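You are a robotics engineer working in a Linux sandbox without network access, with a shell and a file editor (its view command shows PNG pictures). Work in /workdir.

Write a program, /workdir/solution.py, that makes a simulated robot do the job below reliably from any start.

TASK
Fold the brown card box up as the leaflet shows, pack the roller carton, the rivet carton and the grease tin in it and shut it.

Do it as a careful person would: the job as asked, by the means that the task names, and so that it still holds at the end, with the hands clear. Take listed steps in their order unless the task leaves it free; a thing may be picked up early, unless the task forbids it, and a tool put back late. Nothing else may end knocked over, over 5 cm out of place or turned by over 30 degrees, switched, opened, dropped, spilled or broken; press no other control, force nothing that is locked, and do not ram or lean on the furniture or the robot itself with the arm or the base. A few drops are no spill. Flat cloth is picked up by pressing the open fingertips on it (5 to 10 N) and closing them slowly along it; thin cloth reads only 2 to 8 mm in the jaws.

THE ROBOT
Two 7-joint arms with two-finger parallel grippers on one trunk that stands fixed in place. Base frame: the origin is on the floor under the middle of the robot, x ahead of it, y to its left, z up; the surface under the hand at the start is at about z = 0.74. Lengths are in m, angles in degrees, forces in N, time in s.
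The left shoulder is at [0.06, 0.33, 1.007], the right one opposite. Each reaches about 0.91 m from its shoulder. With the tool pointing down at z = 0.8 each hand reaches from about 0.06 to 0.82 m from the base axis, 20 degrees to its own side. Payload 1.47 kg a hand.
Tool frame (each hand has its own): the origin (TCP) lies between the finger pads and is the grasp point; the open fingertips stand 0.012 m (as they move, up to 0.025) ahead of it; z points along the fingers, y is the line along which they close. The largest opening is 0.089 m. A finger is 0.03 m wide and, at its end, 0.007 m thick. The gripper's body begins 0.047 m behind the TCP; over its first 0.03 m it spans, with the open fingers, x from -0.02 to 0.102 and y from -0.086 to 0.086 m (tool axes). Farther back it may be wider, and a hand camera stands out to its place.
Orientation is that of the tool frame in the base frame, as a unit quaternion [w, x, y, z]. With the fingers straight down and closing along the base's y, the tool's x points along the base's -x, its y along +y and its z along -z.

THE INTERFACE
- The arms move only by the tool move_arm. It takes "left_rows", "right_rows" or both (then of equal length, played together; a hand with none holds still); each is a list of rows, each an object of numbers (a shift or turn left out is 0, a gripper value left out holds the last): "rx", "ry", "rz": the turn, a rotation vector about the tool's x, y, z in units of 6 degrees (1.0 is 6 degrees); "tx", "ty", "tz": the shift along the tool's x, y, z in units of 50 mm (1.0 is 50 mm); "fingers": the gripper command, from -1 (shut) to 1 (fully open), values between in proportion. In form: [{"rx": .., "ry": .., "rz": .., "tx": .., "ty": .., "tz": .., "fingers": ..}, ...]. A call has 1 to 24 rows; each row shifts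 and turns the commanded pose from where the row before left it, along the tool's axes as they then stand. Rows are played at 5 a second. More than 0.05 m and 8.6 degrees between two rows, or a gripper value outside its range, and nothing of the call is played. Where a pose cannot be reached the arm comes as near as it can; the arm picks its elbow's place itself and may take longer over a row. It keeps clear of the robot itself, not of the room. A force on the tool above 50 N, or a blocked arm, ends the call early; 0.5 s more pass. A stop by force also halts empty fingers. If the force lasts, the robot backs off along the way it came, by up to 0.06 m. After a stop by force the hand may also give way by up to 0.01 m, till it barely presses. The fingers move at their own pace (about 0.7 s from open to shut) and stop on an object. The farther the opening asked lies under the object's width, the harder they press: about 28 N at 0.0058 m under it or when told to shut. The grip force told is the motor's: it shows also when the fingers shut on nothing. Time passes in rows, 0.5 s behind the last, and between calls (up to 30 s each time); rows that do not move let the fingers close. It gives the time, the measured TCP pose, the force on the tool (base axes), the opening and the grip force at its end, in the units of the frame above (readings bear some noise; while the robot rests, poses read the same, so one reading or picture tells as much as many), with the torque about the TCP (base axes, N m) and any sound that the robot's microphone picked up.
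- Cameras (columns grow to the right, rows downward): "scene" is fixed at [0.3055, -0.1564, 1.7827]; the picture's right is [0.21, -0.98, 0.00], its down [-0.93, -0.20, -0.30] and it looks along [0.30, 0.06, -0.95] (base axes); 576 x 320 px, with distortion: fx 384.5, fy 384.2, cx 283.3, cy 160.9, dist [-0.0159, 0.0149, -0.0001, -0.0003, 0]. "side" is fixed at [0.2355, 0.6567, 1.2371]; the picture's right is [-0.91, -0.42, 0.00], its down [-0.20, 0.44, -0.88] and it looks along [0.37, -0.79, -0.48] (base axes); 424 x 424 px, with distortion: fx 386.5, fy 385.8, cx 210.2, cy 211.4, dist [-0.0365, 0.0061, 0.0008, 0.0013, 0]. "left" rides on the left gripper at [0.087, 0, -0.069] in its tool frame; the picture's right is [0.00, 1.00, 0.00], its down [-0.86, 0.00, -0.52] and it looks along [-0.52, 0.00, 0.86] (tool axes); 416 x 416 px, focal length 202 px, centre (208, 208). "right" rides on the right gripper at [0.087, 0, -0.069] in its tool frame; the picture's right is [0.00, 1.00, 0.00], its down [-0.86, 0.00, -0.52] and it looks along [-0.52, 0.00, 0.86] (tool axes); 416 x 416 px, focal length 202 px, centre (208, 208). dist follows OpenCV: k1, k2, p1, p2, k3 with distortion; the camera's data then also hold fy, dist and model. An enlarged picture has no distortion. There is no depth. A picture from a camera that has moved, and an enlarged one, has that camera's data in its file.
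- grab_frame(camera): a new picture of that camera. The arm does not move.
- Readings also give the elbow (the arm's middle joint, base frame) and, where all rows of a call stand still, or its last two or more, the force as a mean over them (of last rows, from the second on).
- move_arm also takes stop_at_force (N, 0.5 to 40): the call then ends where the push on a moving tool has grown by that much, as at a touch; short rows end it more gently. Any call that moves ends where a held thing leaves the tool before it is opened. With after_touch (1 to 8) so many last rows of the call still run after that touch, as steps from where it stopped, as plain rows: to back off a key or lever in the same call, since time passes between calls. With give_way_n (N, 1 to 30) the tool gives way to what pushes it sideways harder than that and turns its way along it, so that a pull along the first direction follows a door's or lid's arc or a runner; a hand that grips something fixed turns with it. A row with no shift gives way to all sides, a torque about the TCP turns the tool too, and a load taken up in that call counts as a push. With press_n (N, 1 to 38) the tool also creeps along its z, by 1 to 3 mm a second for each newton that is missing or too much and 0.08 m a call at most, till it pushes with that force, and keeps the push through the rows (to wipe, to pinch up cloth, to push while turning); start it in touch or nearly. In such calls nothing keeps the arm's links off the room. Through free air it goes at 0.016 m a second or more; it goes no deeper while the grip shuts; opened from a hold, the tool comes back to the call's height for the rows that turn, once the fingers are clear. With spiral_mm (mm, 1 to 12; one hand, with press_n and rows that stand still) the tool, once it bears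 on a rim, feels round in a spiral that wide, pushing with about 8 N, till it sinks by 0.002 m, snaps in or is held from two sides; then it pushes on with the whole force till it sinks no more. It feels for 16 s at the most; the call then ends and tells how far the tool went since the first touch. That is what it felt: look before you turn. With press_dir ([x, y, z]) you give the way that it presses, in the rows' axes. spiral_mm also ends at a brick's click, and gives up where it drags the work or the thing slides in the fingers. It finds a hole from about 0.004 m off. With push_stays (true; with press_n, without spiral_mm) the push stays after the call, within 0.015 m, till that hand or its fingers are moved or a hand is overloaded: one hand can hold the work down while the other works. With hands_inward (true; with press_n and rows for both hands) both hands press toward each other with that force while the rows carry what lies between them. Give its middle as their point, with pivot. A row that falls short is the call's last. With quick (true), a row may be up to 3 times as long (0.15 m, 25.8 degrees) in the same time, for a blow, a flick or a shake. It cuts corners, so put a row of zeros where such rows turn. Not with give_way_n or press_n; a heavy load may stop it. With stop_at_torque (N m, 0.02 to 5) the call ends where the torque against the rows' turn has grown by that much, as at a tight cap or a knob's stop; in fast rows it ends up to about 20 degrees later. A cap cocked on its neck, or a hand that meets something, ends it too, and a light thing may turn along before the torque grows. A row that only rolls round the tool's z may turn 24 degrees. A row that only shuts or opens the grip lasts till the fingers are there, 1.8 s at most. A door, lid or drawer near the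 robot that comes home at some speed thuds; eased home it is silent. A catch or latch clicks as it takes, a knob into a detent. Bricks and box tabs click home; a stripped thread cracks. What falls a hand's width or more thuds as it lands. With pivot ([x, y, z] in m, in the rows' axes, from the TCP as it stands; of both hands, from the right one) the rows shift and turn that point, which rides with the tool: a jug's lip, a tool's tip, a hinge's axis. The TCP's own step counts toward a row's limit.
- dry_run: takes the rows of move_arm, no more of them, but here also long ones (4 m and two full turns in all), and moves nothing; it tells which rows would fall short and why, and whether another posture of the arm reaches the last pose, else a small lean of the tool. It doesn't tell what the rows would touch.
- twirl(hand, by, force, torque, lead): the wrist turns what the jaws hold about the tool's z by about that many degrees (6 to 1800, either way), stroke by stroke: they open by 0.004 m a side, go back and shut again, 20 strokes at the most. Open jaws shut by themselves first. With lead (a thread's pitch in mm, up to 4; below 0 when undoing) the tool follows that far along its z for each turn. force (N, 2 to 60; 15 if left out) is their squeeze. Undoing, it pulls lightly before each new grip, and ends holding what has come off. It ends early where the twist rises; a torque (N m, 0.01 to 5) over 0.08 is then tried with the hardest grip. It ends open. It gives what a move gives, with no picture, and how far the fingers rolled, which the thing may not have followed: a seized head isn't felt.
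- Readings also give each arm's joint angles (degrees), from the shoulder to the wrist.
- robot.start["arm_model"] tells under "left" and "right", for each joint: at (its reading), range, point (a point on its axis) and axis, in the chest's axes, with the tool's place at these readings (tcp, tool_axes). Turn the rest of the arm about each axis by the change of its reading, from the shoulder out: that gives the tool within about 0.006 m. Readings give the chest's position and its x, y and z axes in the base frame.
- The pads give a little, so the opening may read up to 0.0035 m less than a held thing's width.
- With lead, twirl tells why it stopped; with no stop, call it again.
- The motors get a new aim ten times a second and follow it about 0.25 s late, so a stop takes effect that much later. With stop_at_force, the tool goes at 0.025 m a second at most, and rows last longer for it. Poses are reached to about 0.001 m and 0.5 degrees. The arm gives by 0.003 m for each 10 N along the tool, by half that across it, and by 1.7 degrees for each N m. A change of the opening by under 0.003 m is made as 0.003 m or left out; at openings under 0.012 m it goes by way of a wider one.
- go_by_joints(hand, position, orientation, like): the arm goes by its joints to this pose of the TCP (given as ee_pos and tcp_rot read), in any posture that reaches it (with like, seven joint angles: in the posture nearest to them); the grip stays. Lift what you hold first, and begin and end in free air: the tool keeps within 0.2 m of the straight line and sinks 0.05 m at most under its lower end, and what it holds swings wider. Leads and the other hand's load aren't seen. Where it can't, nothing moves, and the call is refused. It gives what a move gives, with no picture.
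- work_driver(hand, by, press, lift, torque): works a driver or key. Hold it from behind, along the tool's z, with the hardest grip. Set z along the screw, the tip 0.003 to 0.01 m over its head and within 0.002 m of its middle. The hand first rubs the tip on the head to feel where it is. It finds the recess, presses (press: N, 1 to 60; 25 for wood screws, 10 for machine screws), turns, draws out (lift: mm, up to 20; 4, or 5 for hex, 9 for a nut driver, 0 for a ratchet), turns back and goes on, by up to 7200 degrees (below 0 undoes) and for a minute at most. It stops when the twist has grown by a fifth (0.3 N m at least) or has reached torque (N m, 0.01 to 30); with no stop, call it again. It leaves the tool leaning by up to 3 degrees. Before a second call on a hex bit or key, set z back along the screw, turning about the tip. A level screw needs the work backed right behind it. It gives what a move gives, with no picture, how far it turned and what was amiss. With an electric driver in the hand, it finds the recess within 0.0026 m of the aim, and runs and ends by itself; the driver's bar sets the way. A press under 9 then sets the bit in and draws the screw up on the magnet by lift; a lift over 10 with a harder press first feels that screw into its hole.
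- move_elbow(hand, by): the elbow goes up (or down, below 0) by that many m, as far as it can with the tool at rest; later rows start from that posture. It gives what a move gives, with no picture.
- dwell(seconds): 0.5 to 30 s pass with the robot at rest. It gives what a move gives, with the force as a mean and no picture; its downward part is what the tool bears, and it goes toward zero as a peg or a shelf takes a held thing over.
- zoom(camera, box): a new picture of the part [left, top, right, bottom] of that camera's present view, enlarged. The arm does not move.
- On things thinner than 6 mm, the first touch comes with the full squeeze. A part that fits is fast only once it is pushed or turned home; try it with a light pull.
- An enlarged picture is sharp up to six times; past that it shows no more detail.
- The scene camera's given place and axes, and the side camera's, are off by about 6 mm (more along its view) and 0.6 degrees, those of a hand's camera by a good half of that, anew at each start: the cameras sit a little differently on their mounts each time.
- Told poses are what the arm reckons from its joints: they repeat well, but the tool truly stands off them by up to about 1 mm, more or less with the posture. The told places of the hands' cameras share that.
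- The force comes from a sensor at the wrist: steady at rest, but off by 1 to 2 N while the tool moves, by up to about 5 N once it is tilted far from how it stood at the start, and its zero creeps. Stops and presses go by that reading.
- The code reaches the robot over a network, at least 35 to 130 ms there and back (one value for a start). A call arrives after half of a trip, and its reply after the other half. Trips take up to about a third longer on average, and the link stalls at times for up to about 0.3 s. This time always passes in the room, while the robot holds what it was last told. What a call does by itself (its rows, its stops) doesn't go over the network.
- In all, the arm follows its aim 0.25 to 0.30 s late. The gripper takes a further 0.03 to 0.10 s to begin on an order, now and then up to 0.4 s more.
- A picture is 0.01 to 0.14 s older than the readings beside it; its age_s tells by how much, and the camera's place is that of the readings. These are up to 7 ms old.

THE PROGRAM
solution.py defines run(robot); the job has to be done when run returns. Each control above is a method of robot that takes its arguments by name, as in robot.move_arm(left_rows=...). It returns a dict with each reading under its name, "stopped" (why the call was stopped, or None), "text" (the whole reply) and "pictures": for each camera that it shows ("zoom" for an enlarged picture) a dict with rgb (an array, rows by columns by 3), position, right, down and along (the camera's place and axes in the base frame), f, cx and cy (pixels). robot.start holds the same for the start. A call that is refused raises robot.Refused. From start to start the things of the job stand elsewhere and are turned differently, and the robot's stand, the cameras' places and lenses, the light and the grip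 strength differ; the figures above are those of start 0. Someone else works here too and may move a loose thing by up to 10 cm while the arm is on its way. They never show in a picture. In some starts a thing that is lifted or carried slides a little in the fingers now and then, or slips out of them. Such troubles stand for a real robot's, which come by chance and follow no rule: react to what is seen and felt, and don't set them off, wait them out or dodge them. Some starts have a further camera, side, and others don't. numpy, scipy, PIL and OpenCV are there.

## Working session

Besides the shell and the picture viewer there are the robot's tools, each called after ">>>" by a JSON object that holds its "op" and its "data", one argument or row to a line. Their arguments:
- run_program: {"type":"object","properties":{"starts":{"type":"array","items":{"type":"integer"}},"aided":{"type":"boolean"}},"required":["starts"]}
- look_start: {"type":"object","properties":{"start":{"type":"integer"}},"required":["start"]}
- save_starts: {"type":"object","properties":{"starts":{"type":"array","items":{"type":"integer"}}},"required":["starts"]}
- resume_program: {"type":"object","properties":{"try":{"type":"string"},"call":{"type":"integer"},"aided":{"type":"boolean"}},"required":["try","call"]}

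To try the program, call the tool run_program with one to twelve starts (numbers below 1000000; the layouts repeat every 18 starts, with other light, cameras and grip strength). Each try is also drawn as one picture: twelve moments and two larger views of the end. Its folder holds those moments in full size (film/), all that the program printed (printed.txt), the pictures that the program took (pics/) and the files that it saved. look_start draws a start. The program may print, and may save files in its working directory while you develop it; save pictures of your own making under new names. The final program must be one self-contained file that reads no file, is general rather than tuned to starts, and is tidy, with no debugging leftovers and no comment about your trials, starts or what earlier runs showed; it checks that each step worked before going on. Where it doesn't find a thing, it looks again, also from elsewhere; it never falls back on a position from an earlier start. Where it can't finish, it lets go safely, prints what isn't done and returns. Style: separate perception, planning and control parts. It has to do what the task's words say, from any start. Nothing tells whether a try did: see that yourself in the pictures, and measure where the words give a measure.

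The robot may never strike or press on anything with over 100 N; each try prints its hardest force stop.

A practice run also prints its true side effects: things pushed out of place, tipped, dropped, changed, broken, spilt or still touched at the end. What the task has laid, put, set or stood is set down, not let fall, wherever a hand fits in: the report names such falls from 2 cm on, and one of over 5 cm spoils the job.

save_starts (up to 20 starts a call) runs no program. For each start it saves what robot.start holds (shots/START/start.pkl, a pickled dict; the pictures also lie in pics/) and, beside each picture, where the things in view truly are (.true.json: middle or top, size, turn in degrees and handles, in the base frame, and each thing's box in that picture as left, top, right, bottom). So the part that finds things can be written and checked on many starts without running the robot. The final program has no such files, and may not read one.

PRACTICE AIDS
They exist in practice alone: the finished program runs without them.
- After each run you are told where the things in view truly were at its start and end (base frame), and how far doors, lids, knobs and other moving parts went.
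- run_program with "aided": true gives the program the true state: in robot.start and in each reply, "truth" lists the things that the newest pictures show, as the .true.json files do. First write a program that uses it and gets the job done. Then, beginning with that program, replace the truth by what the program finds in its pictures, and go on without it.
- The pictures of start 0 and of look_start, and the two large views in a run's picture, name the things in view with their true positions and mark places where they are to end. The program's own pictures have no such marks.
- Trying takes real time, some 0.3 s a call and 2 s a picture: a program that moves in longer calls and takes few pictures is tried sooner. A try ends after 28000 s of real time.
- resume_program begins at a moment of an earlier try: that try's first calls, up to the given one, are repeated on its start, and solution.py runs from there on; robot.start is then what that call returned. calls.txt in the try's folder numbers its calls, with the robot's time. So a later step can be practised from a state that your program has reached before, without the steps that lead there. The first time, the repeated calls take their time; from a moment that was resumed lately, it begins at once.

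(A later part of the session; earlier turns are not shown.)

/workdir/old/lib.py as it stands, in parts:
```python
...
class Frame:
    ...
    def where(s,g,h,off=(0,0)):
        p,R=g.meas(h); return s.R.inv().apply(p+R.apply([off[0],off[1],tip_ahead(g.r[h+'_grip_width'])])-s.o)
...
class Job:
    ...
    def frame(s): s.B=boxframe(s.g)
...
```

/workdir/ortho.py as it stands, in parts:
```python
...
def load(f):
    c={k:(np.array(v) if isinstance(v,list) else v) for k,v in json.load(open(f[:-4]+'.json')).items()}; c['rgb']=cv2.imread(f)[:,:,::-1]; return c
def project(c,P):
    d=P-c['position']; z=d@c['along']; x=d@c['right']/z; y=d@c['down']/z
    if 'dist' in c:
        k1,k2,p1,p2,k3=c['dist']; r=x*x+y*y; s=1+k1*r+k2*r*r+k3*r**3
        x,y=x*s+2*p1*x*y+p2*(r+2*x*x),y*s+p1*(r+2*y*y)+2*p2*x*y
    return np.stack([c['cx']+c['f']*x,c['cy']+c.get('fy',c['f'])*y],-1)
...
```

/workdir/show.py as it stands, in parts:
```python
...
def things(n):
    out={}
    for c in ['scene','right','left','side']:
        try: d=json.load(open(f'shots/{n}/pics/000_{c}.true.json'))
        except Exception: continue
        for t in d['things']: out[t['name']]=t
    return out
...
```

View /workdir/v/a.png

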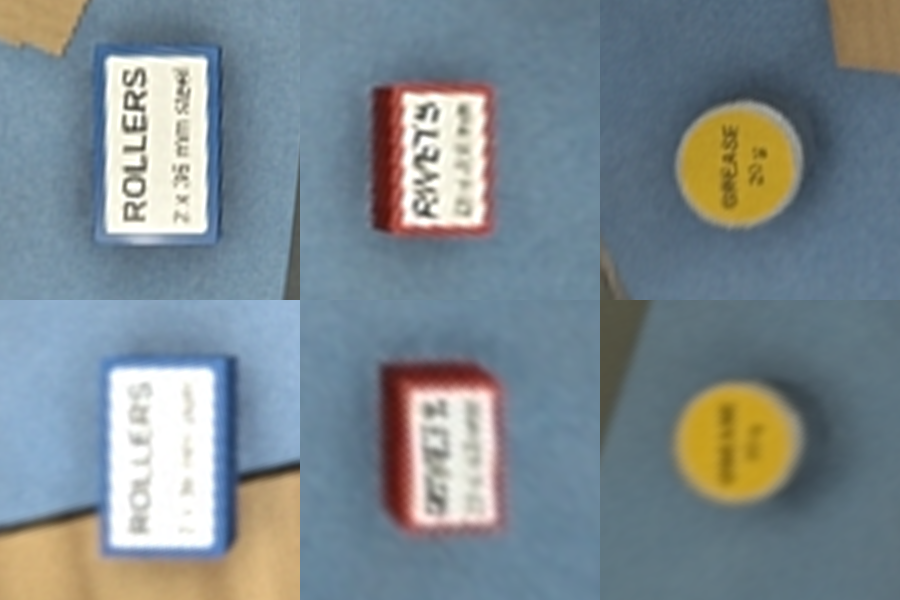

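```bash
cd /workdir
mkdir -p src; cat > src/1_base.py <<'E'
"""Folds a card box from its flat blank, packs three things in it and shuts it.

Lengths are in mm, angles in degrees, forces in N. World axes are those of the robot's base, with z = 0 on the table.
The box's own frame lies in the middle of its floor: Y points to the front wall, X to the far side.
"""
import re

import cv2
import numpy as np
from scipy import ndimage
from scipy.optimize import least_squares
from scipy.spatial.transform import Rotation as Rot

# ---------------------------------------------------------------------------------------------------------------------
# Geometry
# ---------------------------------------------------------------------------------------------------------------------

TABLE_TOP = np.array([0, 0, 0.74])
X, Y, Z = np.eye(3)


class Trouble(Exception):
    """A step did not go as planned."""


def vec(*values):
    return np.array(values, float)


def unit(a):
    return a / np.linalg.norm(a, axis=-1, keepdims=True)


def sind(angle):
    return np.sin(np.radians(angle))


def cosd(angle):
    return np.cos(np.radians(angle))


def wrap(angle, period=360):
    return (angle + period / 2) % period - period / 2


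def ramp(value, low, high):
    return np.clip((value - low) / (high - low), 0, 1)


def in_mm(position):
    return (np.array(position) - TABLE_TOP) * 1000


def yawed(angle):
    return Rot.from_euler('z', angle, degrees=True)


class Frame:
    """A place and a heading on the table."""

    def __init__(self, x, y, yaw=0.0):
        self.origin, self.yaw = vec(x, y, 0), yaw
        self.axes = np.array([[cosd(yaw), -sind(yaw), 0], [sind(yaw), cosd(yaw), 0], [0, 0, 1]])

    def world(self, points):
        return self.origin + np.asarray(points, float) @ self.axes.T

    def local(self, points):
        return (points - self.origin) @ self.axes

    def towards(self, other, share):
        x, y, _ = self.origin + share * (other.origin - self.origin)
        return Frame(x, y, self.yaw + share * wrap(other.yaw - self.yaw))


class Panel:
    """A convex piece of card, drawn in the flat blank, that folds up about a crease of its parent."""

    HALF = 1.5

    def __init__(self, parent, hinge, out, outline):
        self.parent, self.hinge, self.out = parent, vec(*hinge, self.HALF), out
        self.corners = np.array([(x, y, self.HALF) for x, y in outline], float)
        sides = np.roll(self.corners, -1, 0) - self.corners
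        normals = unit(np.cross(sides, Z))
        normals *= np.sign(np.sum(normals * (self.corners - self.corners.mean(0)), 1))[:, None]
        self.normals = np.vstack([normals, Z, -Z])
        self.limits = np.r_[np.sum(normals * self.corners, 1), 2 * self.HALF, 0]
        marks = [(corner + side * share + face * self.HALF * Z, unit(side))
                 for corner, side in zip(self.corners, sides) for face in (1, -1)
                 for count in [int(np.linalg.norm(side) // 7)] for share in (np.arange(count) + 0.5) / max(count, 1)]
        self.marks, self.tangents = map(np.array, zip(*marks))


def draw_blank():
    def both(half):
        return half + [(-x, y) for x, y in half[::-1]]

    panels = {
        'floor': Panel(None, (0, 0), Y, both([(86.6, -91.7), (86.6, 91.7)])),
        'front wall': Panel('floor', (0, 91.7), Y, both([(87.5, 91.7), (87.5, 144.6)])),
        'wall top': Panel('front wall', (0, 144.6), Y, both([(85, 144.6), (85, 151.2)])),
        'inner wall': Panel('wall top', (0, 151.2), Y, both([(83.5, 151.2), (80.5, 201)])),
        'back wall': Panel('floor', (0, -91.7), -Y, both([(85, -91.7), (85, -144.6)])),
        'lid': Panel('back wall', (0, -144.6), -Y, both([(82, -144.6), (82, -317.5)])),
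        'flap': Panel('lid', (0, -317.5), -Y, both([(77, -317.5), (66, -361.7)])),
    }
    ear = [(88.5, 88.3), (138, 88.3), (138, 128), (128, 147), (88.5, 147)]
    wing = [(82, -151), (98, -157), (111, -168), (121, -184), (125.5, -201), (125.5, -295), (82, -311)]
    tab = [(29, 201), (63, 201), (63, 203.8), (29, 203.8)]
    for side, sx in (('far', 1), ('near', -1)):
        def placed(outline, sy=1):
            return [(sx * x, sy * y) for x, y in outline]

        wall = [(86.6, -88.3), (139.6, -88.3), (139.6, 88.3), (86.6, 88.3)]
        panels[f'{side} side'] = Panel('floor', (sx * 86.6, 0), sx * X, placed(wall))
        panels[f'{side} front ear'] = Panel(f'{side} side', (0, 88.3), Y, placed(ear))
        panels[f'{side} back ear'] = Panel(f'{side} side', (0, -88.3), -Y, placed(ear, -1))
        panels[f'{side} wing'] = Panel('lid', (sx * 82, 0), sx * X, placed(wing))
        panels[f'{side} tab'] = Panel('inner wall', (0, 201), Y, placed(tab))
    return panels


PANELS = draw_blank()


class Box(Frame):
    """Where the box lies and how far each panel is folded."""

    def __init__(self, x, y, yaw, folds=None):
        super().__init__(x, y, yaw)
        self.folds = {name: 0.0 for name in PANELS} | (folds or {})
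        self.placed = {None: (self.axes, self.origin)}
        for name, panel in PANELS.items():
            axes, origin = self.placed[panel.parent]
            turn = cv2.Rodrigues(vec(panel.out[1], -panel.out[0], 0) * np.radians(self.folds[name]))[0]
            self.placed[name] = axes @ turn, origin + axes @ (panel.hinge - turn @ panel.hinge)

    def values(self):
        return {'x': self.origin[0], 'y': self.origin[1], 'yaw': self.yaw} | self.folds

    def having(self, changes):
        values = self.values() | changes
        return Box(values.pop('x'), values.pop('y'), values.pop('yaw'), values)

    def marks(self, ahead=0.0):
        """Points along all edges of all panels."""
        return np.vstack([(panel.marks + ahead * panel.tangents) @ self.placed[name][0].T + self.placed[name][1]
                          for name, panel in PANELS.items()])

    def covers(self, eye, rays):
        """Which rays from the eye meet card."""
        hit = np.zeros(len(rays), bool)
        for name, panel in PANELS.items():
            axes, origin = self.placed[name]
            normals = panel.normals @ axes.T
            rates = normals @ rays.T + 1e-12
            ranges = (panel.limits - normals @ (eye - origin))[:, None] / rates
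            hit |= np.where(rates < 0, ranges, 0).max(0) < np.where(rates > 0, ranges, np.inf).min(0)
        return hit


class Item:
    """A thing to pack: its size, the printed patch on its top, the colours of that patch and its place in the box."""

    def __init__(self, size, patch, colours, berth):
        self.length, self.width, self.height = size
        self.patch, self.colours, self.berth = patch, colours, berth
        self.round = self.length == self.width

    def within(self, x, y, length, width):
        return np.hypot(x, y) < length / 2 if self.round else (abs(x) < length / 2) & (abs(y) < width / 2)


ITEMS = {
    'roller carton': Item((80, 50, 20), (71, 41), ('white', 'blue'), (0, -45)),
    'rivet carton': Item((60, 40, 17), (52, 32), ('white', 'red'), (-36, 32)),
    'grease tin': Item((50, 50, 17), (47, 47), ('yellow', 'not yellow'), (41, 28)),
}
E
cat > src/2_perception.py <<'E'


# ---------------------------------------------------------------------------------------------------------------------
# Perception
# ---------------------------------------------------------------------------------------------------------------------

class View:
    """One picture of a hand camera, sorted into colours, with the camera's true mounting applied."""

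    TABLE_COLOUR = vec(118, 143, 164)
    FREE_ROWS = 340

    def __init__(self, hand, picture, mount=np.zeros(6)):
        self.hand, self.mount = hand, mount
        self.focal, self.centre = picture['f'], vec(picture['cx'], picture['cy']) - 0.5
        self.told = in_mm(picture['position']), np.array([picture[axis] for axis in ('right', 'down', 'along')])
        rgb = cv2.GaussianBlur(np.float32(picture['rgb'][:self.FREE_ROWS]), (0, 0), 0.6) + 4
        table = (rgb[..., 2] > 1.12 * rgb[..., 0]) & (rgb[..., 2] > 70)
        if table.sum() > 1500:
            rgb *= np.float32(self.TABLE_COLOUR / np.median(rgb[table], 0))
        red, green, blue = cv2.split(rgb)
        warmth, redness = np.log(red / blue), np.log(red / green)
        lit = cv2.erode(ramp(rgb.max(2), 42, 56), np.ones((3, 3), np.uint8))
        yellow = ramp(np.log(np.minimum(red, green) / blue), 0.7, 0.95)
        self.maps = {
            'lit': lit, 'contrast': red - blue, 'yellow': yellow * lit, 'not yellow': 1 - yellow,
            'card': ramp(warmth, 0.24, 0.38) * (1 - yellow) * ramp(redness, 0.6, 0.45) * lit,
            'blue': ramp(warmth, -0.06, -0.2) * ramp(green / blue, 1.05, 1.0) * lit,
            'red': ramp(redness, 0.25, 0.45),
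            'white': ramp(abs(warmth - 0.04), 0.26, 0.14) * ramp(blue, 85, 125),
        }

    def camera(self, mount=None):
        place, axes = self.told
        mount = self.mount if mount is None else mount
        return place + mount[:3] @ axes, cv2.Rodrigues(np.radians(mount[3:]))[0] @ axes

    def project(self, points, mount=None):
        place, axes = self.camera(mount)
        seen = (points - place) @ axes.T
        return self.centre + self.focal * seen[..., :2] / np.maximum(seen[..., 2:], 1)

    def sample(self, name, pixels):
        u, v = np.float32(np.atleast_2d(*np.moveaxis(np.clip(pixels, -9, 999), -1, 0)))
        return cv2.remap(self.maps[name], u, v, cv2.INTER_LINEAR).reshape(pixels.shape[:-1])

    def covered(self, box, pixels):
        place, axes = self.camera()
        return box.covers(place, np.c_[(pixels - self.centre) / self.focal, np.ones(len(pixels))] @ axes)

    def outline(self, box):
        """The marks that lie on the box's silhouette: their numbers, pixels and outward normals."""
        pixels = self.project(box.marks())
        along = self.project(box.marks(1.0)) - pixels
        marks = np.flatnonzero((self.sample('lit', pixels) > 0.5) & (np.linalg.norm(along, axis=1) > 0.1))
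        normals = unit(along[marks]) @ [[0, 1], [-1, 0]]
        marks, normals = np.r_[marks, marks], np.r_[normals, -normals]
        for step, covered in ((0.35, False), (4, False), (-2, True)):
            keep = self.covered(box, pixels[marks] + step * normals) == covered
            marks, normals = marks[keep], normals[keep]
        return marks, pixels[marks], normals

    def edges(self, box, reach):
        """Where the picture shows the card's edge, within so many pixels of each mark on the silhouette."""
        marks, pixels, normals = self.outline(box)
        if not len(marks):
            return marks, pixels, normals
        steps = np.arange(-reach - 3, reach + 3.1, 0.5)
        lines = pixels[:, None] + steps[:, None] * normals[:, None]
        card, lit = self.sample('card', lines), self.sample('lit', lines)
        fall = -ndimage.gaussian_filter1d(self.sample('contrast', lines), 1.6, order=1)[:, 5:-5]
        fitting = (card[:, :-10] > 0.5) & (card[:, 10:] < 0.5) & (lit[:, 10:] > 0.5)
        fitting[:, 1:-1] &= (fall[:, 1:-1] >= fall[:, :-2]) & (fall[:, 1:-1] > fall[:, 2:]) & (fall[:, 1:-1] > 2)
        best = 1 + np.argmax((fitting * fall / (1 + (steps[5:-5] / reach) ** 2))[:, 1:-1], 1)
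        rows = np.flatnonzero(fitting[np.arange(len(marks)), best])
        before, peak, after = (fall[rows, best[rows] + k] for k in (-1, 0, 1))
        offset = steps[5 + best[rows]] + 0.25 * (before - after) / (before - 2 * peak + after)
        return marks[rows], pixels[rows] + offset[:, None] * normals[rows], normals[rows]

    def verdict(self, box):
        """How many marks on the silhouette the picture confirms, and how many it refutes."""
        _, pixels, normals = self.outline(box)
        if not len(pixels):
            return vec(0, 0)
        inside, outside = pixels - 2.5 * normals, pixels + 3.5 * normals
        spills, lacks = self.sample('card', outside) > 0.5, self.sample('blue', inside) > 0.5
        return vec(np.sum((self.sample('card', inside) > 0.5) & ~spills), np.sum(spills | lacks))

    def overlap(self, box):
        """The more of the silhouette is filled with card, and the less with anything else, the higher."""
        rows, columns = np.mgrid[:self.FREE_ROWS:4, :self.maps['card'].shape[1]:4].reshape(2, -1)
        gain = (1.6 * self.maps['card'] - 0.4 * self.maps['blue'] - 0.6 * self.maps['lit'])[rows, columns]
        return gain[self.covered(box, np.c_[columns, rows])].sum()


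def grid(centre, half_x, half_y, step):
    """Points of a level grid; rows run along x and columns along y."""
    i, j = np.mgrid[-int(half_x / step):int(half_x / step) + 1, -int(half_y / step):int(half_y / step) + 1]
    return centre + step * np.stack([i, j, 0 * i], -1)


def correlate(image, pattern):
    return cv2.filter2D(np.float32(image), -1, np.float32(pattern), borderType=cv2.BORDER_CONSTANT)


def search_box(views, box, reach, turn):
    """The rough pose of the box within reach and turn of the one given, by laying its silhouette over the table."""
    step, size = 5.0, 440
    floor, patch = grid(box.origin, reach + size, reach + size, step), grid(vec(0, 0, 0), size, size, step)
    layers = []
    for view in views:
        pixels, eye = view.project(floor), view.camera()[0]
        shape = box.covers(eye, (patch + box.origin - eye).reshape(-1, 3)).reshape(patch.shape[:2])
        pattern = ndimage.binary_dilation(shape, iterations=6) * (2.0 * shape - 1)
        layers.append((view.sample('card', pixels) - view.sample('blue', pixels), pattern))
    middle = slice(int(size / step), -int(size / step))
    best = (-np.inf, box)
    for yaw in np.arange(-turn, turn + 1, 2.5):
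        spin = cv2.getRotationMatrix2D((size / step, size / step), yaw, 1)
        score = sum(correlate(seen, cv2.warpAffine(pattern, spin, pattern.shape)) for seen, pattern in layers)
        score = score[middle, middle]
        if score.max() > best[0]:
            x, y, _ = floor[middle, middle][np.unravel_index(score.argmax(), score.shape)]
            best = score.max(), box.having({'x': x, 'y': y, 'yaw': box.yaw + yaw})
    return best[1]


def fit_box(views, box, spreads, calibrate=False):
    """Fits the values named in spreads (and the cameras' mountings) to the edges seen. Gives the box and its doubts."""
    names, hands = list(spreads), sorted({view.hand for view in views}) if calibrate else []
    start = np.r_[[box.values()[name] for name in names], np.zeros(6 * len(hands))]
    spread = np.r_[list(spreads.values()), [4, 4, 4, 0.5, 0.5, 0.5] * len(hands)]

    def unpack(values):
        return box.having(dict(zip(names, values))), dict(zip(hands, values[len(names):].reshape(-1, 6)))

    def misses(values):
        trial, mounts = unpack(values)
        marks = trial.marks()
        return np.concatenate([np.sum((view.project(marks[numbers], mounts.get(view.hand)) - pixels) * normals, 1)
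                               for view, (numbers, pixels, normals) in zip(views, edges)])

    values = start.copy()
    for reach in (12, 8, 4, 2.5, 2.5):
        edges = [view.edges(unpack(values)[0], reach) for view in views]
        miss = misses(values)
        slopes = np.array([misses(values + 0.05 * step) - miss for step in np.eye(len(values))]) / 0.05
        change = 0 * values
        for _ in range(5):
            weighted = slopes / (1 + ((miss + change @ slopes) / (0.25 * reach)) ** 2)
            doubt = np.linalg.inv(weighted @ slopes.T + np.diag(spread ** -2.0))
            change = doubt @ ((start - values) / spread ** 2 - weighted @ miss)
        values += change
        for view in views:
            view.mount = unpack(values)[1].get(view.hand, view.mount)
    return unpack(values)[0], dict(zip(names, np.sqrt(np.diag(doubt))))


def shows(views, box):
    """Whether the pictures bear out this state of the box."""
    confirmed, refuted = sum(view.verdict(box) for view in views)
    return confirmed > 20 and refuted < 0.15 * confirmed


def find_item(view, item, centre, reach, step=1.5):
    """The best match for the item's top within reach of the centre: how good it is (up to 1) and its frame."""
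    tops = grid(vec(*centre[:2], item.height), reach + 50, reach + 50, step)
    patch, rim = (view.sample(colour, view.project(tops)) for colour in item.colours)
    offsets = grid(vec(0, 0, 0), 50, 50, step)
    best = (0, None)
    for yaw in np.arange(0, 1 if item.round else 180, 2 * step):
        x, y, _ = np.moveaxis(Frame(0, 0, yaw).local(offsets), -1, 0)
        inner = item.within(x, y, *item.patch)
        ring = item.within(x, y, *np.add(item.patch, 9)) & ~inner
        score = correlate(patch, inner / inner.sum()) * correlate(rim, ring / ring.sum())
        if score.max() > best[0]:
            best = score.max(), Frame(*tops[np.unravel_index(score.argmax(), score.shape)][:2], yaw)
    return best


class Table:
    """The blue top on which the box lies: its front edge, its ends, and how far back it is free."""

    STEP = 4.0

    def __init__(self, views, box):
        floor = grid(box.origin, 500, 800, self.STEP)
        blue = np.max([view.sample('blue', view.project(floor)) for view in views], 0) > 0.6
        under = box.covers(box.origin + 1e5 * Z, (floor - box.origin - 1e5 * Z).reshape(-1, 3)).reshape(blue.shape)
        parts, _ = ndimage.label(ndimage.binary_opening(blue, iterations=2))
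        beside = parts[ndimage.binary_dilation(under, iterations=6)]
        top = np.isin(parts, beside[beside > 0])
        columns = np.flatnonzero(top.sum(0) > 6)
        if len(columns) < 50:
            raise Trouble('the table is not in view')
        xs, self.ys = floor[:, 0, 0], floor[0, columns, 1]
        self.front = np.percentile(xs[top[:, columns].argmax(0)], 15) - self.STEP / 2
        self.depths = ndimage.median_filter(xs[::-1][(top | under)[::-1, columns].argmax(0)], 9)
        self.right, self.left = self.ys[0], self.ys[-1]

    def back(self, y):
        """The x at which something tall (the leaflet, the wall) begins."""
        return np.interp(y, self.ys[8:-8], self.depths[8:-8])
E
cat > v/t1.py <<'E'
import sys,time; sys.path.insert(0,'.')
exec(open('src/1_base.py').read()+open('src/2_perception.py').read())
from ortho import load; from lay import things,EDGE,RIGHT
np.set_printoptions(precision=1,suppress=True,linewidth=200)
for n in range(18):
    T=things(n); b=T['brown card box']
    views=[View(h,load(f'shots/{n}/pics/000_{h}.png')) for h in('left','right')]
    t=time.time(); box=search_box(views,Box(550,0,0),300,45); t1=time.time()
    fit,d=fit_box(views,box,{'x':50,'y':50,'yaw':20},True); t2=time.time()
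    tv=np.r_[np.array(b['centre'][:2])*1000,wrap(b['yaw']+180)]
    tab=Table(views,fit)
    print(n,np.r_[box.origin[:2],box.yaw]-tv,np.r_[fit.origin[:2],fit.yaw]-tv,vec(*d.values()),sum(v.verdict(fit) for v in views),views[0].mount,'%.1f %.1f'%(t1-t,t2-t1),'tab',vec(tab.front-EDGE[n]*1000,tab.right-RIGHT[n]*1000,tab.left,tab.back(fit.origin[1])-tab.front).round())
    s=''
    for k,it in ITEMS.items():
        for v in views:
            sc,f=find_item(v,it,vec(600,0,0),600,3)
            if k in T and f: s+=' | %s %.2f %s'%(k[:3],sc,np.r_[f.origin[:2]-np.array(T[k]['centre'][:2])*1000,0 if it.round else wrap(f.yaw-T[k]['yaw'],180)].round())
    print('     ',s,'%.1f'%(time.time()-t2))
E
python3 v/t1.py
```

```text
0 [-6.  4.  1.] [4.  2.7 0.4] [2.9 3.3 0.3] [393.   0.] [-2.9  0.3 -0.2  0.7 -0.1  0.1] 0.3 0.1 tab [ -0.  -0. 300. 350.]
       | rol 0.90 [3. 2. 3.] | rol 0.55 [ 12. -10.   3.] | riv 0.37 [-1.  1.  3.] | riv 0.36 [-1.  1.  9.] | gre 0.64 [4. 3. 0.] 1.2
1 [-3. -4.  0.] [ 0.6 -1.3 -0.7] [3.  3.2 0.3] [457.   0.] [-2.4 -1.5  2.8  0.9 -0.1 -0.3] 0.3 0.0 tab [ -3.  -7. 293. 350.]
       | rol 0.88 [ 2. -1.  0.] | rol 0.86 [ 2. -1.  0.] | riv 0.59 [ 0. -3.  4.] | riv 0.06 [12. -9. 82.] | gre 0.00 [-151.  856.    0.] | gre 0.62 [2. 1. 0.] 1.2
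2 [ 4.  -3.   0.5] [3.7 1.6 0.1] [3.  3.1 0.3] [332.   0.] [-2.2 -5.3  5.8  0.4  0.1 -0.3] 0.3 0.0 tab [ -5.  -4. 346. 346.]
       | rol 0.72 [ 1. -2. -2.] | rol 0.44 [ 220. -542.  -86.] | riv 0.40 [-3. -1. -1.] | riv 0.02 [ 171. -172.  -49.] | gre 0.73 [1. 3. 0.] 1.2
3 [2. 0. 1.] [ 4.4 -2.4  0.2] [3.  3.6 0.4] [396.   0.] [-2.6 -2.   4.8  0.3 -0.  -0.2] 0.3 0.0 tab [ -8.  -8. 392. 350.]
       | rol 0.82 [ 1. -5.  0.] | rol 0.59 [  1. -11.   0.] | riv 0.48 [-2. -3. -3.] | riv 0.40 [-2. -6. -3.] | gre 0.63 [ 3. -3.  0.] 1.2
4 [4.  3.  0.5] [3.2 0.4 0.3] [2.9 3.2 0.3] [364.   1.] [-2.9 -3.7  2.2  0.4  0.2  0.1] 0.3 0.1 tab [ -6.  -5. 395. 354.]
       | rol 0.89 [ 3. -1.  2.] | rol 0.40 [  9. -13.   8.] | riv 0.63 [ 1. -1.  2.] | riv 0.02 [ 19. -58. -46.] | gre 0.69 [4. 0. 0.] 1.3
5 [-2.  -2.   1.5] [ 0.2  0.3 -0.2] [2.9 3.2 0.3] [380.   0.] [-1.8 -2.5  1.1  0.3 -0.6  0. ] 0.3 0.1 tab [ -6.  -7. 393. 350.]
       | rol 0.82 [ 0. -3. -1.] | rol 0.76 [ 0. -3. -1.] | riv 0.60 [-3.  0. -3.] | riv 0.08 [  9. -12.  33.] | gre 0.00 [-146.  763.    0.] | gre 0.33 [-5. -5.  0.] 1.3
6 [-2.  2.  0.] [-2.9 -0.4  0.1] [3.1 3.2 0.3] [407.   0.] [-0.8 -3.8  7.  -0.  -0.   0.1] 0.3 0.1 tab [-10.  -3. 443. 350.]
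       | rol 0.70 [-6. -6.  3.] | rol 0.36 [ 267. -615.   87.] | riv 0.42 [-9. -2. -2.] | riv 0.02 [ 267. -323.   -2.] | gre 0.55 [-2. -1.  0.] | gre 0.69 [-5.  2.  0.] 1.3
7 [ 2.  -2.  -1.5] [-0.1 -0.9  0. ] [3.1 3.  0.3] [412.   0.] [-2.4 -2.5  3.   0.1  0.3 -0.3] 0.3 0.1 tab [ -1.  -4. 342. 346.]
       | rol 0.88 [-2. -3.  0.] | rol 0.39 [ 181. -543.   84.] | riv 0.47 [-4. -5.  1.] | riv 0.01 [ 110. -530.   37.] | gre 0.73 [-1. -1.  0.] 1.3
8 [1. 6. 1.] [2.2 1.8 0. ] [3.1 3.  0.3] [473.   0.] [-0.2 -1.1  1.3  0.1  0.3 -0. ] 0.3 0.1 tab [  2.  -1. 399. 346.]
       | rol 0.90 [2. 1. 1.] | rol 0.39 [ 278. -551.  -41.] | riv 0.45 [-1. -1.  1.] | riv 0.02 [ 137. -331.   49.] | gre 0.66 [2. 1. 0.] 1.3
9 [ 5.  -4.   0.5] [ 0.5 -0.7  0.5] [3.  3.2 0.3] [437.   0.] [-2.5 -0.6  9.  -0.  -0.5 -0.2] 0.3 0.1 tab [ -6.  -5. 295. 350.]
       | rol 0.91 [ 0. -3.  3.] | rol 0.47 [216.   0. -57.] | riv 0.32 [-6. -1.  3.] | riv 0.42 [-6. -7.  3.] | gre 0.69 [3. 0. 0.] 1.3
10 [-2. -1.  1.] [-1.3 -0.9 -0.3] [3.1 3.  0.3] [440.   3.] [-0.8 -1.1  0.9  0.3 -0.4  0.2] 0.3 0.1 tab [ -0.  -5. 345. 342.]
       | rol 0.85 [0. 0. 0.] | rol 0.38 [ 285. -105.  -60.] | riv 0.48 [-2. -3.  2.] | riv 0.33 [  4. -12. -88.] | gre 0.68 [-4. -1.  0.] 1.4
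11 [ 6.  -2.  -0.5] [ 5.5  0.7 -0.3] [2.9 3.2 0.3] [436.   0.] [-0.9  0.4  3.8  0.3 -0.2 -0. ] 0.3 0.1 tab [ -1.  -5. 245. 354.]
       | rol 0.86 [ 6. -2.  1.] | rol 0.39 [  75. -164.   49.] | riv 0.49 [ 4. -3.  0.] | riv 0.02 [532.  66.  36.] | gre 0.71 [4. 1. 0.] 1.3
12 [-9.  0.  1.] [ 3.2 -0.  -0.4] [2.9 3.2 0.3] [389.   0.] [-0.5 -0.7 -2.2  0.4  0.   0. ] 0.3 0.1 tab [ -2.  -3. 247. 330.]
       | rol 0.89 [ 3. -3. -1.] | rol 0.57 [171. -30.  83.] | riv 0.42 [-1. -1. -1.] | riv 0.36 [-1. -4. -1.] | gre 0.74 [2. 2. 0.] 1.3
13 [3. 4. 0.] [ 4.4  5.1 -0.2] [3.1 3.1 0.3] [484.   0.] [ 1.7 -2.1  0.9  0.4 -0.3 -0.5] 0.3 0.1 tab [  3.   2. 248. 346.]
       | rol 0.86 [3. 4. 2.] | rol 0.44 [ 312. -485.   74.] | riv 0.44 [ 1.  2. -2.] | riv 0.01 [ 22. -43.  76.] | gre 0.66 [4. 4. 0.] 1.3
14 [-1. -5.  1.] [ 1.1 -1.9 -0.6] [3.2 3.1 0.3] [516.   0.] [-2.3  0.2  0.9  0.1 -0.3 -0.4] 0.3 0.1 tab [  0. -56. 294. 346.]
       | rol 0.89 [ 1. -3.  3.] | rol 0.46 [115. -27.  51.] | riv 0.41 [-1. -4. -4.] | riv 0.49 [-1. -4. -4.] | gre 0.69 [ 1. -2.  0.] 1.3
15 [-2.   1.   1.5] [ 0.7 -0.7  0.5] [3.3 3.5 0.3] [358.   1.] [ 0.9 -1.1  1.2  0.1 -0.2 -0.1] 0.3 0.1 tab [  2.  -7. 393. 346.]
       | rol 0.44 [-233.  108.   72.] | rol 0.83 [1. 0. 0.] | riv 0.33 [-2.  3. -3.] | riv 0.02 [ 355. -321.   51.] | gre 0.00 [ 47. 836.   0.] | gre 0.71 [-1. -1.  0.] 1.4
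16 [1.  4.  0.5] [-0.7  2.6  0.4] [3.  3.2 0.3] [330.   0.] [-3.1 -0.6  0.9  0.3 -0.1  0.1] 0.3 0.1 tab [ -8.   1. 401. 350.]
       | rol 0.82 [-2.  2.  0.] | rol 0.40 [259. -67. -48.] | riv 0.41 [-9.  2.  2.] | riv 0.43 [-6. -1.  2.] | gre 0.69 [0. 3. 0.] 1.3
17 [ 6.   1.  -0.5] [ 2.4 -3.  -0.3] [3.  3.3 0.3] [385.   0.] [-3.9 -2.1  2.4  0.3 -0.3 -0.1] 0.3 0.1 tab [ -5.  43. 443. 354.]
       | rol 0.89 [ 2. -4. -2.] | rol 0.55 [185.  29. -56.] | riv 0.44 [-2. -4.  0.] | riv 0.35 [ -2. -10.  -6.] | gre 0.00 [ -8. 802.   0.] | gre 0.60 [-2. -2.  0.] 1.3
```

```bash
cd /workdir; python3 - <<'E'
import re
s=open('src/2_perception.py').read()
old=s[s.index("        ring = item.within(x, y, *np.add"):s.index("        if score.max() > best[0]:\n            best = score.max(), Frame(*tops")]
new='''        ring = item.within(x, y, *np.add(item.patch, 9)) & ~inner
        ends = abs(x) / item.length > abs(y) / item.width
        sides = [ring & ends & (x > 0), ring & ends & (x < 0), ring & ~ends & (y > 0), ring & ~ends & (y < 0)]
        rims = np.prod([correlate(rim, side / side.sum()).clip(0) for side in sides], 0)
        score = correlate(patch, inner / inner.sum()) * rims ** 0.25
'''
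open('src/2_perception.py','w').write(s.replace(old,new))
E
python3 v/t1.py | grep '|' | cut -c1-200
cat > src/4_control.py <<'E'


# ---------------------------------------------------------------------------------------------------------------------
# Control: the arms
# ---------------------------------------------------------------------------------------------------------------------

class Chain:
    """The joints of one arm, to ask for a posture with the elbow up and the wrist unflipped."""

    def __init__(self, start, hand):
        model, self.sign = start['arm_model'][hand], SIGN[hand]
        chest, place = np.array(start['chest axes']).T, np.array(start['chest position'])
        self.at, self.range = np.array(model['at']), np.array(model['range'])
        self.axes, self.points = np.array(model['axis']) @ chest.T, in_mm(np.array(model['point']) @ chest.T + place)
        self.tcp, self.tool = in_mm(chest @ model['tcp'] + place), chest @ np.array(model['tool_axes']).T

    def forward(self, joints):
        p, R = self.tcp, self.tool
        turns = Rot.from_rotvec(self.axes * np.radians(joints - self.at)[:, None]).as_matrix()
        for turn, point in zip(turns[::-1], self.points[::-1]):
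            p, R = point + turn @ (p - point), turn @ R
        return p, Rot.from_matrix(R)

    def posture(self, p, R):
        def miss(joints):
            q, Q = self.forward(joints)
            return np.r_[q - p, np.degrees((Q * R.inv()).as_rotvec()) * 4, joints[2] * 0.03, joints[4] * 0.02]

        azimuth, yaw = heading(p - self.points[0]), heading(R.apply(X))
        low, high = self.range[:, 0] + 6, self.range[:, 1] - 6
        seed = vec(-self.sign * azimuth, 30, 0, 110, 0, 40, wrap(self.sign * (yaw - azimuth)))
        return least_squares(miss, np.clip(seed, low + 1, high - 1), bounds=(low, high), max_nfev=40).x


class Arms:
    """Moves the arms through poses: (place of the TCP, its orientation, the opening or None to keep it)."""

    def __init__(self, robot):
        self.robot, self.reading, self.aim = robot, robot.start, {}
        robot = dev_robot(robot)  #dev
        self.chains = {hand: Chain(robot.start, hand) for hand in HANDS}
        self.zero = {hand: np.zeros(3) for hand in HANDS}
        for hand in HANDS:
            self.sync(hand)

    def pose(self, hand):
        w, x, y, z = self.reading[hand + '_tcp_rot']
        return in_mm(self.reading[hand + '_ee_pos']), Rot.from_quat([x, y, z, w])

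    def sync(self, hand):
        self.aim[hand] = self.pose(hand)

    def force(self, hand):
        return np.array(self.reading[hand + '_contact_force']) - self.zero[hand]

    def width(self, hand):
        return self.reading[hand + '_grip_width'] * 1000

    def tip(self, hand):
        p, R = self.pose(hand)
        return p + R.apply(Z) * tip_ahead(self.width(hand))

    def wait(self, seconds):
        self.reading = self.robot.dwell(seconds=seconds)
        dev_note(self)  #dev

    def tare(self, hand):
        """Takes the force read now, in free air, as none."""
        self.wait(0.5)
        self.zero[hand] = np.array(self.reading[hand + '_contact_force'])

    def give(self, hand, force):
        """How far the arm yields to a force on its tool."""
        back = (SHOULDERS[hand] - self.pose(hand)[0]) * [1, 1, 0]
        reach = np.linalg.norm(back) / 1000
        axes = np.array([unit(back), np.cross(Z, unit(back)), Z])
        softness = np.array([[0.42, 0, -0.29], [0, 1.75 * reach, 0], [-0.29, 0, 1.27 * reach]])
        return axes.T @ softness @ axes @ force

    def _rows(self, hand, poses):
        (p0, R0), rows = self.aim[hand], []
        for p, R, width in poses:
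            shift, turn = R0.inv().apply(p - p0) / 50, np.degrees((R0.inv() * R).as_rotvec()) / 6
            row = dict(zip(('tx', 'ty', 'tz', 'rx', 'ry', 'rz'), map(float, (*shift, *turn))))
            if width is not None:
                row['fingers'] = float(np.clip(2 * width / OPEN - 1, -1, 1))
            rows.append(row)
            p0, R0 = p, R
        return rows

    def _divide(self, paths, step):
        """Cuts the paths into equally many rows, none longer than the step."""
        at, rows = {hand: self.aim[hand] for hand in paths}, {hand: [] for hand in paths}
        for poses in zip(*paths.values()):
            legs = {hand: (p - at[hand][0], (at[hand][1].inv() * R).as_rotvec(), width)
                    for hand, (p, R, width) in zip(paths, poses)}
            count = max(max(np.linalg.norm(shift) / step, np.degrees(np.linalg.norm(turn)) / 8)
                        for shift, turn, _ in legs.values())
            count = max(1, int(np.ceil(count - 1e-6)))
            for hand, (shift, turn, width) in legs.items():
                p, R = at[hand]
                rows[hand] += [(p + shift * share, R * Rot.from_rotvec(turn * share), width)
                               for share in np.arange(1, count + 1) / count]
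                at[hand] = rows[hand][-1][:2]
        return rows

    def move(self, paths, step=40, carrying=False, **options):
        """Follows a path with each hand named. Tells whether stop_at_force ended it; any other stop is trouble."""
        while all(paths.values()):
            paths = self._divide(paths, step)
            rows = {hand + '_rows': self._rows(hand, path[:24]) for hand, path in paths.items()}
            try:
                self.reading = self.robot.move_arm(**rows, **options)
            except self.robot.Refused as refusal:
                raise Trouble(f'a move was refused ({refusal})')
            dev_note(self)  #dev
            stopped, text = self.reading['stopped'], self.reading['text']
            for hand, path in paths.items():
                self.aim[hand] = path[:24][-1][:2]
                if stopped or 'press_n' in options or f'{hand} hand out of reach' in text:
                    self.sync(hand)
            row = re.search(r'stopped in row (\d+)', text)
            emptied = bool(stopped) and 'left the tool' in text
            if emptied and carrying:
                raise Trouble('it slipped out of the fingers')
            if stopped and not (emptied and row):
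                for hand in HANDS:
                    self.sync(hand)
                if 'stop_at_force' in options:
                    return True
                raise Trouble(f'the arm was stopped ({stopped})')
            paths = {hand: path[int(row[1]) if stopped else 24:] for hand, path in paths.items()}
        return False

    def shift(self, hand, by, width=None, **options):
        p, R = self.aim[hand]
        return self.move({hand: [(p + by, R, width)]}, **options)

    def grip(self, hand, width):
        self.shift(hand, 0 * Z, width)

    def travel(self, hand, p, R, width=None):
        """Goes through free air by the joints, which keeps the posture from drifting."""
        if width is not None and abs(width - self.width(hand)) > 3:
            self.grip(hand, width)
        joints, (x, y, z, w) = self.chains[hand].posture(p, R), R.as_quat()
        try:
            self.reading = self.robot.go_by_joints(hand=hand, position=(p / 1000 + TABLE_TOP).tolist(),
                                                   orientation=[w, x, y, z], like=joints.tolist())
        except self.robot.Refused as refusal:
            raise Trouble(f'the {hand} hand cannot get there ({refusal})')
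        dev_note(self); dev_travel(self, hand, joints)  #dev
        self.sync(hand)
        if self.reading['stopped']:
            raise Trouble(f'the {hand} hand was stopped on its way')
E
cat > src/3_planning.py <<'E'


# ---------------------------------------------------------------------------------------------------------------------
# Planning
# ---------------------------------------------------------------------------------------------------------------------

HANDS = ('left', 'right')
SIGN = {'left': 1, 'right': -1}
OTHER = {'left': 'right', 'right': 'left'}
SHOULDERS = {hand: vec(60, 330 * SIGN[hand], 267) for hand in HANDS}
OPEN = 88.9
FINGERTIPS = np.array([(a * x, b * y, z) for x, y, z in ((12.5, 6, 0), (15.5, 6, -4), (8, 12.5, -10))
                       for a in (1, -1) for b in (1, -1)])


def heading(direction):
    return np.degrees(np.arctan2(direction[1], direction[0]))


def leant(R, way, lean):
    return Rot.from_rotvec(np.cross(Z, way) * np.radians(lean)) * R


def tool(camera, way=X, lean=0):
    """Fingers down, the camera on the side given, the wrist leaning the way given."""
    return leant(Rot.from_matrix(np.array([camera, np.cross(camera, Z), -Z]).T), way, lean)


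def aslant(hand, lean):
    """Camera and wrist toward the hand's own side, which leaves room for the other hand."""
    return tool(SIGN[hand] * Y, SIGN[hand] * Y, lean)


def tip_ahead(width):
    """How far the fingertips stand ahead of the TCP."""
    return np.sqrt(55 ** 2 - (35.465 - (OPEN - width) / 2) ** 2) - 29.9


def lowest(R):
    return R.apply(FINGERTIPS)[:, 2].min()


def pose_in(frame, tip, R, width=0.0, across=0.0):
    """The pose that puts the fingertips (or the point so far across from their middle) at a place in the frame."""
    return frame.world(np.asarray(tip, float) - R.apply([0, across, tip_ahead(width)])), yawed(frame.yaw) * R, width
E
cat > dev.py <<'E'
import pickle as _pickle
np.set_printoptions(precision=1, suppress=True, linewidth=200)
TRUTH = {}
NAMES = {'right side': 'near side', 'left side': 'far side', 'right front ear': 'near front ear', 'left front ear': 'far front ear', 'right back ear': 'near back ear', 'left back ear': 'far back ear', 'lid flap': 'flap', 'right lid wing': 'near wing', 'left lid wing': 'far wing'}
SHORT = {'near side': 'ns', 'far side': 'fs', 'near front ear': 'nfe', 'far front ear': 'ffe', 'near back ear': 'nbe', 'far back ear': 'fbe', 'front wall': 'fw', 'wall top': 'wt', 'inner wall': 'iw', 'back wall': 'bw', 'lid': 'lid', 'flap': 'flap', 'near wing': 'nw', 'far wing': 'fwg'}
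def dev_truth(r):
    t = r.get('truth')
    if t is None: return
    if isinstance(t, dict): t = t.get('things', [])
    seen = []
    for x in t:
        k = x['name'].replace('brown card box ', ''); k = NAMES.get(k, k); TRUTH[k] = x; seen.append(k)
    TRUTH['seen'] = seen
def dev_note(a):
    r = a.reading; dev_truth(r)
    with open('joints.txt', 'a') as f: print('%6.1f' % r['time_s'], *['%s %s p%s' % (h[0], np.array(r[h + '_joint angles']).round(), (np.array(r[h + '_ee_pos']) * 1000).round()) for h in ('left', 'right')], r['right_elbow'], file=f)
    extra = [l for l in r['text'].split('\n') if not l.startswith(('time_s', 'left_', 'right_', 'chest')) and not any(k in l for k in ('joints allow', 'as much as was asked', 'stops so far', 'hardest press'))]
    if extra: dev_print('   >>', r['time_s'], r['stopped'], ' | '.join(extra)[:200])
def dev_print(*a):
    with open('log.txt', 'a') as f: print(*a, file=f)
def dev_box():
    b = TRUTH.get('brown card box')
    if b: return Box(b['centre'][0] * 1000, b['centre'][1] * 1000, wrap(b['yaw'] + 180), {k: TRUTH[k]['now'] for k in SHORT if k in TRUTH})
def dev_text(b, only=SHORT):
    if b is None: return ''
    return '%.1f %.1f y%.1f ' % (*b.origin[:2], b.yaw) + ' '.join('%s%.0f' % (SHORT[k], b.folds[k]) for k in SHORT if k in only and abs(b.folds[k]) > 1.5)
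def dev_log(j, tag, *hands):
    dev_print('%5.1f' % j.arms.reading['time_s'], tag, *['%s %s F%s w%.1f' % (h[0], j.box.local(j.arms.tip(h)), j.arms.force(h) @ j.box.axes, j.arms.width(h)) for h in hands], 'T', dev_text(dev_box(), TRUTH.get('seen', [])))
def dev_travel(a, hand, joints):
    d = np.array(a.reading[hand + '_joint angles']) - joints
    if abs(d).max() > 12: dev_print('   travel', hand, joints.round(), 'got', np.array(a.reading[hand + '_joint angles']).round())
DUMPS = [0]
def dev_dump(tag, **data):
    DUMPS[0] += 1
    with open('d%03d_%s.pkl' % (DUMPS[0], tag), 'wb') as f: _pickle.dump(dict(data, truth=dict(TRUTH)), f)
def dev_robot(robot):
    if 'arm_model' in robot.start: return robot
    return type('R', (), {'start': RESUME['start']})
E
cat > exp.py <<'E'
def run(robot):
    arms = Arms(robot); dev_truth(robot.start)
    views = [View(h, robot.start['pictures'][h]) for h in HANDS]
    box = search_box(views, Box(550, 0, 0), 300, 45)
    pics = [(h, robot.start['pictures'][h]) for h in HANDS]
    spot = Frame(*box.origin[:2])
    for cam, x, z in ((-1, -30, 260), (1, -10, 240), (0, 0, 220)):
        for h in HANDS:
            y = {'left': 150, 'right': -250}[h] if cam else {'left': 110, 'right': -250}[h]
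            arms.travel(h, *pose_in(spot, (x, y, z), tool(cam * X) if cam else aslant(h, 0), 0 if cam == 0 else OPEN))
        arms.wait(0.5)
        for h in HANDS:
            g = robot.grab_frame(camera=h); dev_truth(g); pics.append((h, g['pictures'][h]))
    dev_dump('cal', pics=pics)
    if abs(box.origin[0] - 591) < 12 and abs(box.origin[1] + 59) < 12:
        for cam, lean in ((X, 13), (-Y, 10), (X, 0)):
          for y in (-170, -250, -330):
            out = []
            for x in (320, 300, 280, 260, 240, 220):
                p, R, _ = pose_in(Frame(0, 0), (x, y, 5), tool(cam, -Y, lean))
                rows = arms._rows('right', [(p, R, None)])
                t = robot.dry_run(right_rows=rows)['text']; out.append(t[:90].replace('\n', ' '))
            dev_print(cam, lean, y, *out, sep='\n    ')
E
cat > mk.sh <<'E'
cat src/1_base.py src/2_perception.py src/3_planning.py src/4_control.py dev.py exp.py > solution.py; python3 -m py_compile solution.py
E
sh mk.sh
```

```text
       | rol 0.90 [3. 2. 3.] | rol 0.47 [ 12. -10.  51.] | riv 0.21 [-7.  1. -3.] | riv 0.19 [-10.  -2.  -3.] | gre 0.64 [4. 3. 0.] 5.1
       | rol 0.88 [ 2. -1.  0.] | rol 0.86 [ 2. -1.  0.] | riv 0.53 [ 0. -3.  4.] | riv 0.01 [ 12. -21.  70.] | gre 0.00 [-151.  856.    0.] | gre 0.62 [2. 1. 0.] 5.0
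       | rol 0.63 [ 1. -2. -2.] | rol 0.32 [ 208. -542.   76.] | riv 0.24 [-6. -1. -1.] | riv 0.01 [ 117. -364.   17.] | gre 0.73 [1. 3. 0.] 4.8
       | rol 0.80 [ 1. -5.  0.] | rol 0.45 [ 10. -23.  84.] | riv 0.36 [-2. -3. -3.] | riv 0.25 [-5. -9. -3.] | gre 0.63 [ 3. -3.  0.] 4.9
       | rol 0.89 [ 3. -1.  2.] | rol 0.29 [  9. -13.  -4.] | riv 0.58 [ 1. -1.  2.] | riv 0.00 [ 361. -292.   74.] | gre 0.69 [4. 0. 0.] 4.9
       | rol 0.83 [ 0. -3. -1.] | rol 0.74 [ 0. -3. -1.] | riv 0.45 [-3.  0. -9.] | riv 0.00 [ -3. -30.  57.] | gre 0.00 [-146.  763.    0.] | gre 0.33 [-5. -5.  0.] 4.9
       | rol 0.58 [-6. -3.  3.] | rol 0.26 [ 261. -618.  -87.] | riv 0.24 [-9. -2. -2.] | riv 0.00 [ 225. -374.  -68.] | gre 0.55 [-2. -1.  0.] | gre 0.69 [-5.  2.  0.] 5.3
       | rol 0.88 [-2. -3.  0.] | rol 0.28 [ 172. -546.   84.] | riv 0.33 [-4. -5.  1.] | riv 0.01 [  86. -437.   61.] | gre 0.73 [-1. -1.  0.] 4.9
       | rol 0.91 [2. 1. 1.] | rol 0.28 [ 263. -551.  -59.] | riv 0.27 [-4. -1.  1.] | riv 0.01 [ 128. -325.   25.] | gre 0.66 [2. 1. 0.] 4.7
       | rol 0.91 [ 0. -3.  3.] | rol 0.38 [204.   9.  21.] | riv 0.09 [ -9.  -4. -21.] | riv 0.27 [ -6. -10.   3.] | gre 0.69 [3. 0. 0.] 4.9
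       | rol 0.84 [0. 0. 0.] | rol 0.29 [162.  -6. -48.] | riv 0.34 [-2. -3. -4.] | riv 0.10 [ -5. -18.  14.] | gre 0.68 [-4. -1.  0.] 4.9
       | rol 0.86 [ 6. -2.  1.] | rol 0.27 [  81. -542.  -59.] | riv 0.34 [ 4. -3.  0.] | riv 0.01 [ 322. -423.   78.] | gre 0.71 [4. 1. 0.] 5.0
       | rol 0.89 [ 3. -3. -1.] | rol 0.46 [171. -30.  71.] | riv 0.25 [-7. -1. -1.] | riv 0.17 [-10.  -4. -73.] | gre 0.74 [2. 2. 0.] 4.8
       | rol 0.86 [3. 4. 2.] | rol 0.31 [ 297. -485.   56.] | riv 0.26 [-2.  5. -2.] | riv 0.00 [ 25. -49. -14.] | gre 0.66 [4. 4. 0.] 4.7
       | rol 0.89 [ 1. -3.  3.] | rol 0.35 [127. -36. -33.] | riv 0.25 [-4. -4. -4.] | riv 0.31 [-1. -4. -4.] | gre 0.69 [ 1. -2.  0.] 4.9
       | rol 0.45 [-233.  108.   72.] | rol 0.82 [1. 0. 0.] | riv 0.30 [-2.  0.  3.] | riv 0.01 [ 325. -369.   -3.] | gre 0.00 [ 47. 836.   0.] | gre 0.71 [-1. -1.  0.] 4.6
       | rol 0.79 [-2. -1.  0.] | rol 0.35 [256. -58.  60.] | riv 0.24 [-15.   5.  -4.] | riv 0.30 [-9. -4.  2.] | gre 0.69 [0. 3. 0.] 4.7
       | rol 0.89 [ 2. -4. -2.] | rol 0.42 [  8. -10. -14.] | riv 0.25 [-5. -4.  0.] | riv 0.17 [ -5. -13.  12.] | gre 0.00 [ -8. 802.   0.] | gre 0.60 [-2. -2.  0.] 4.8
```

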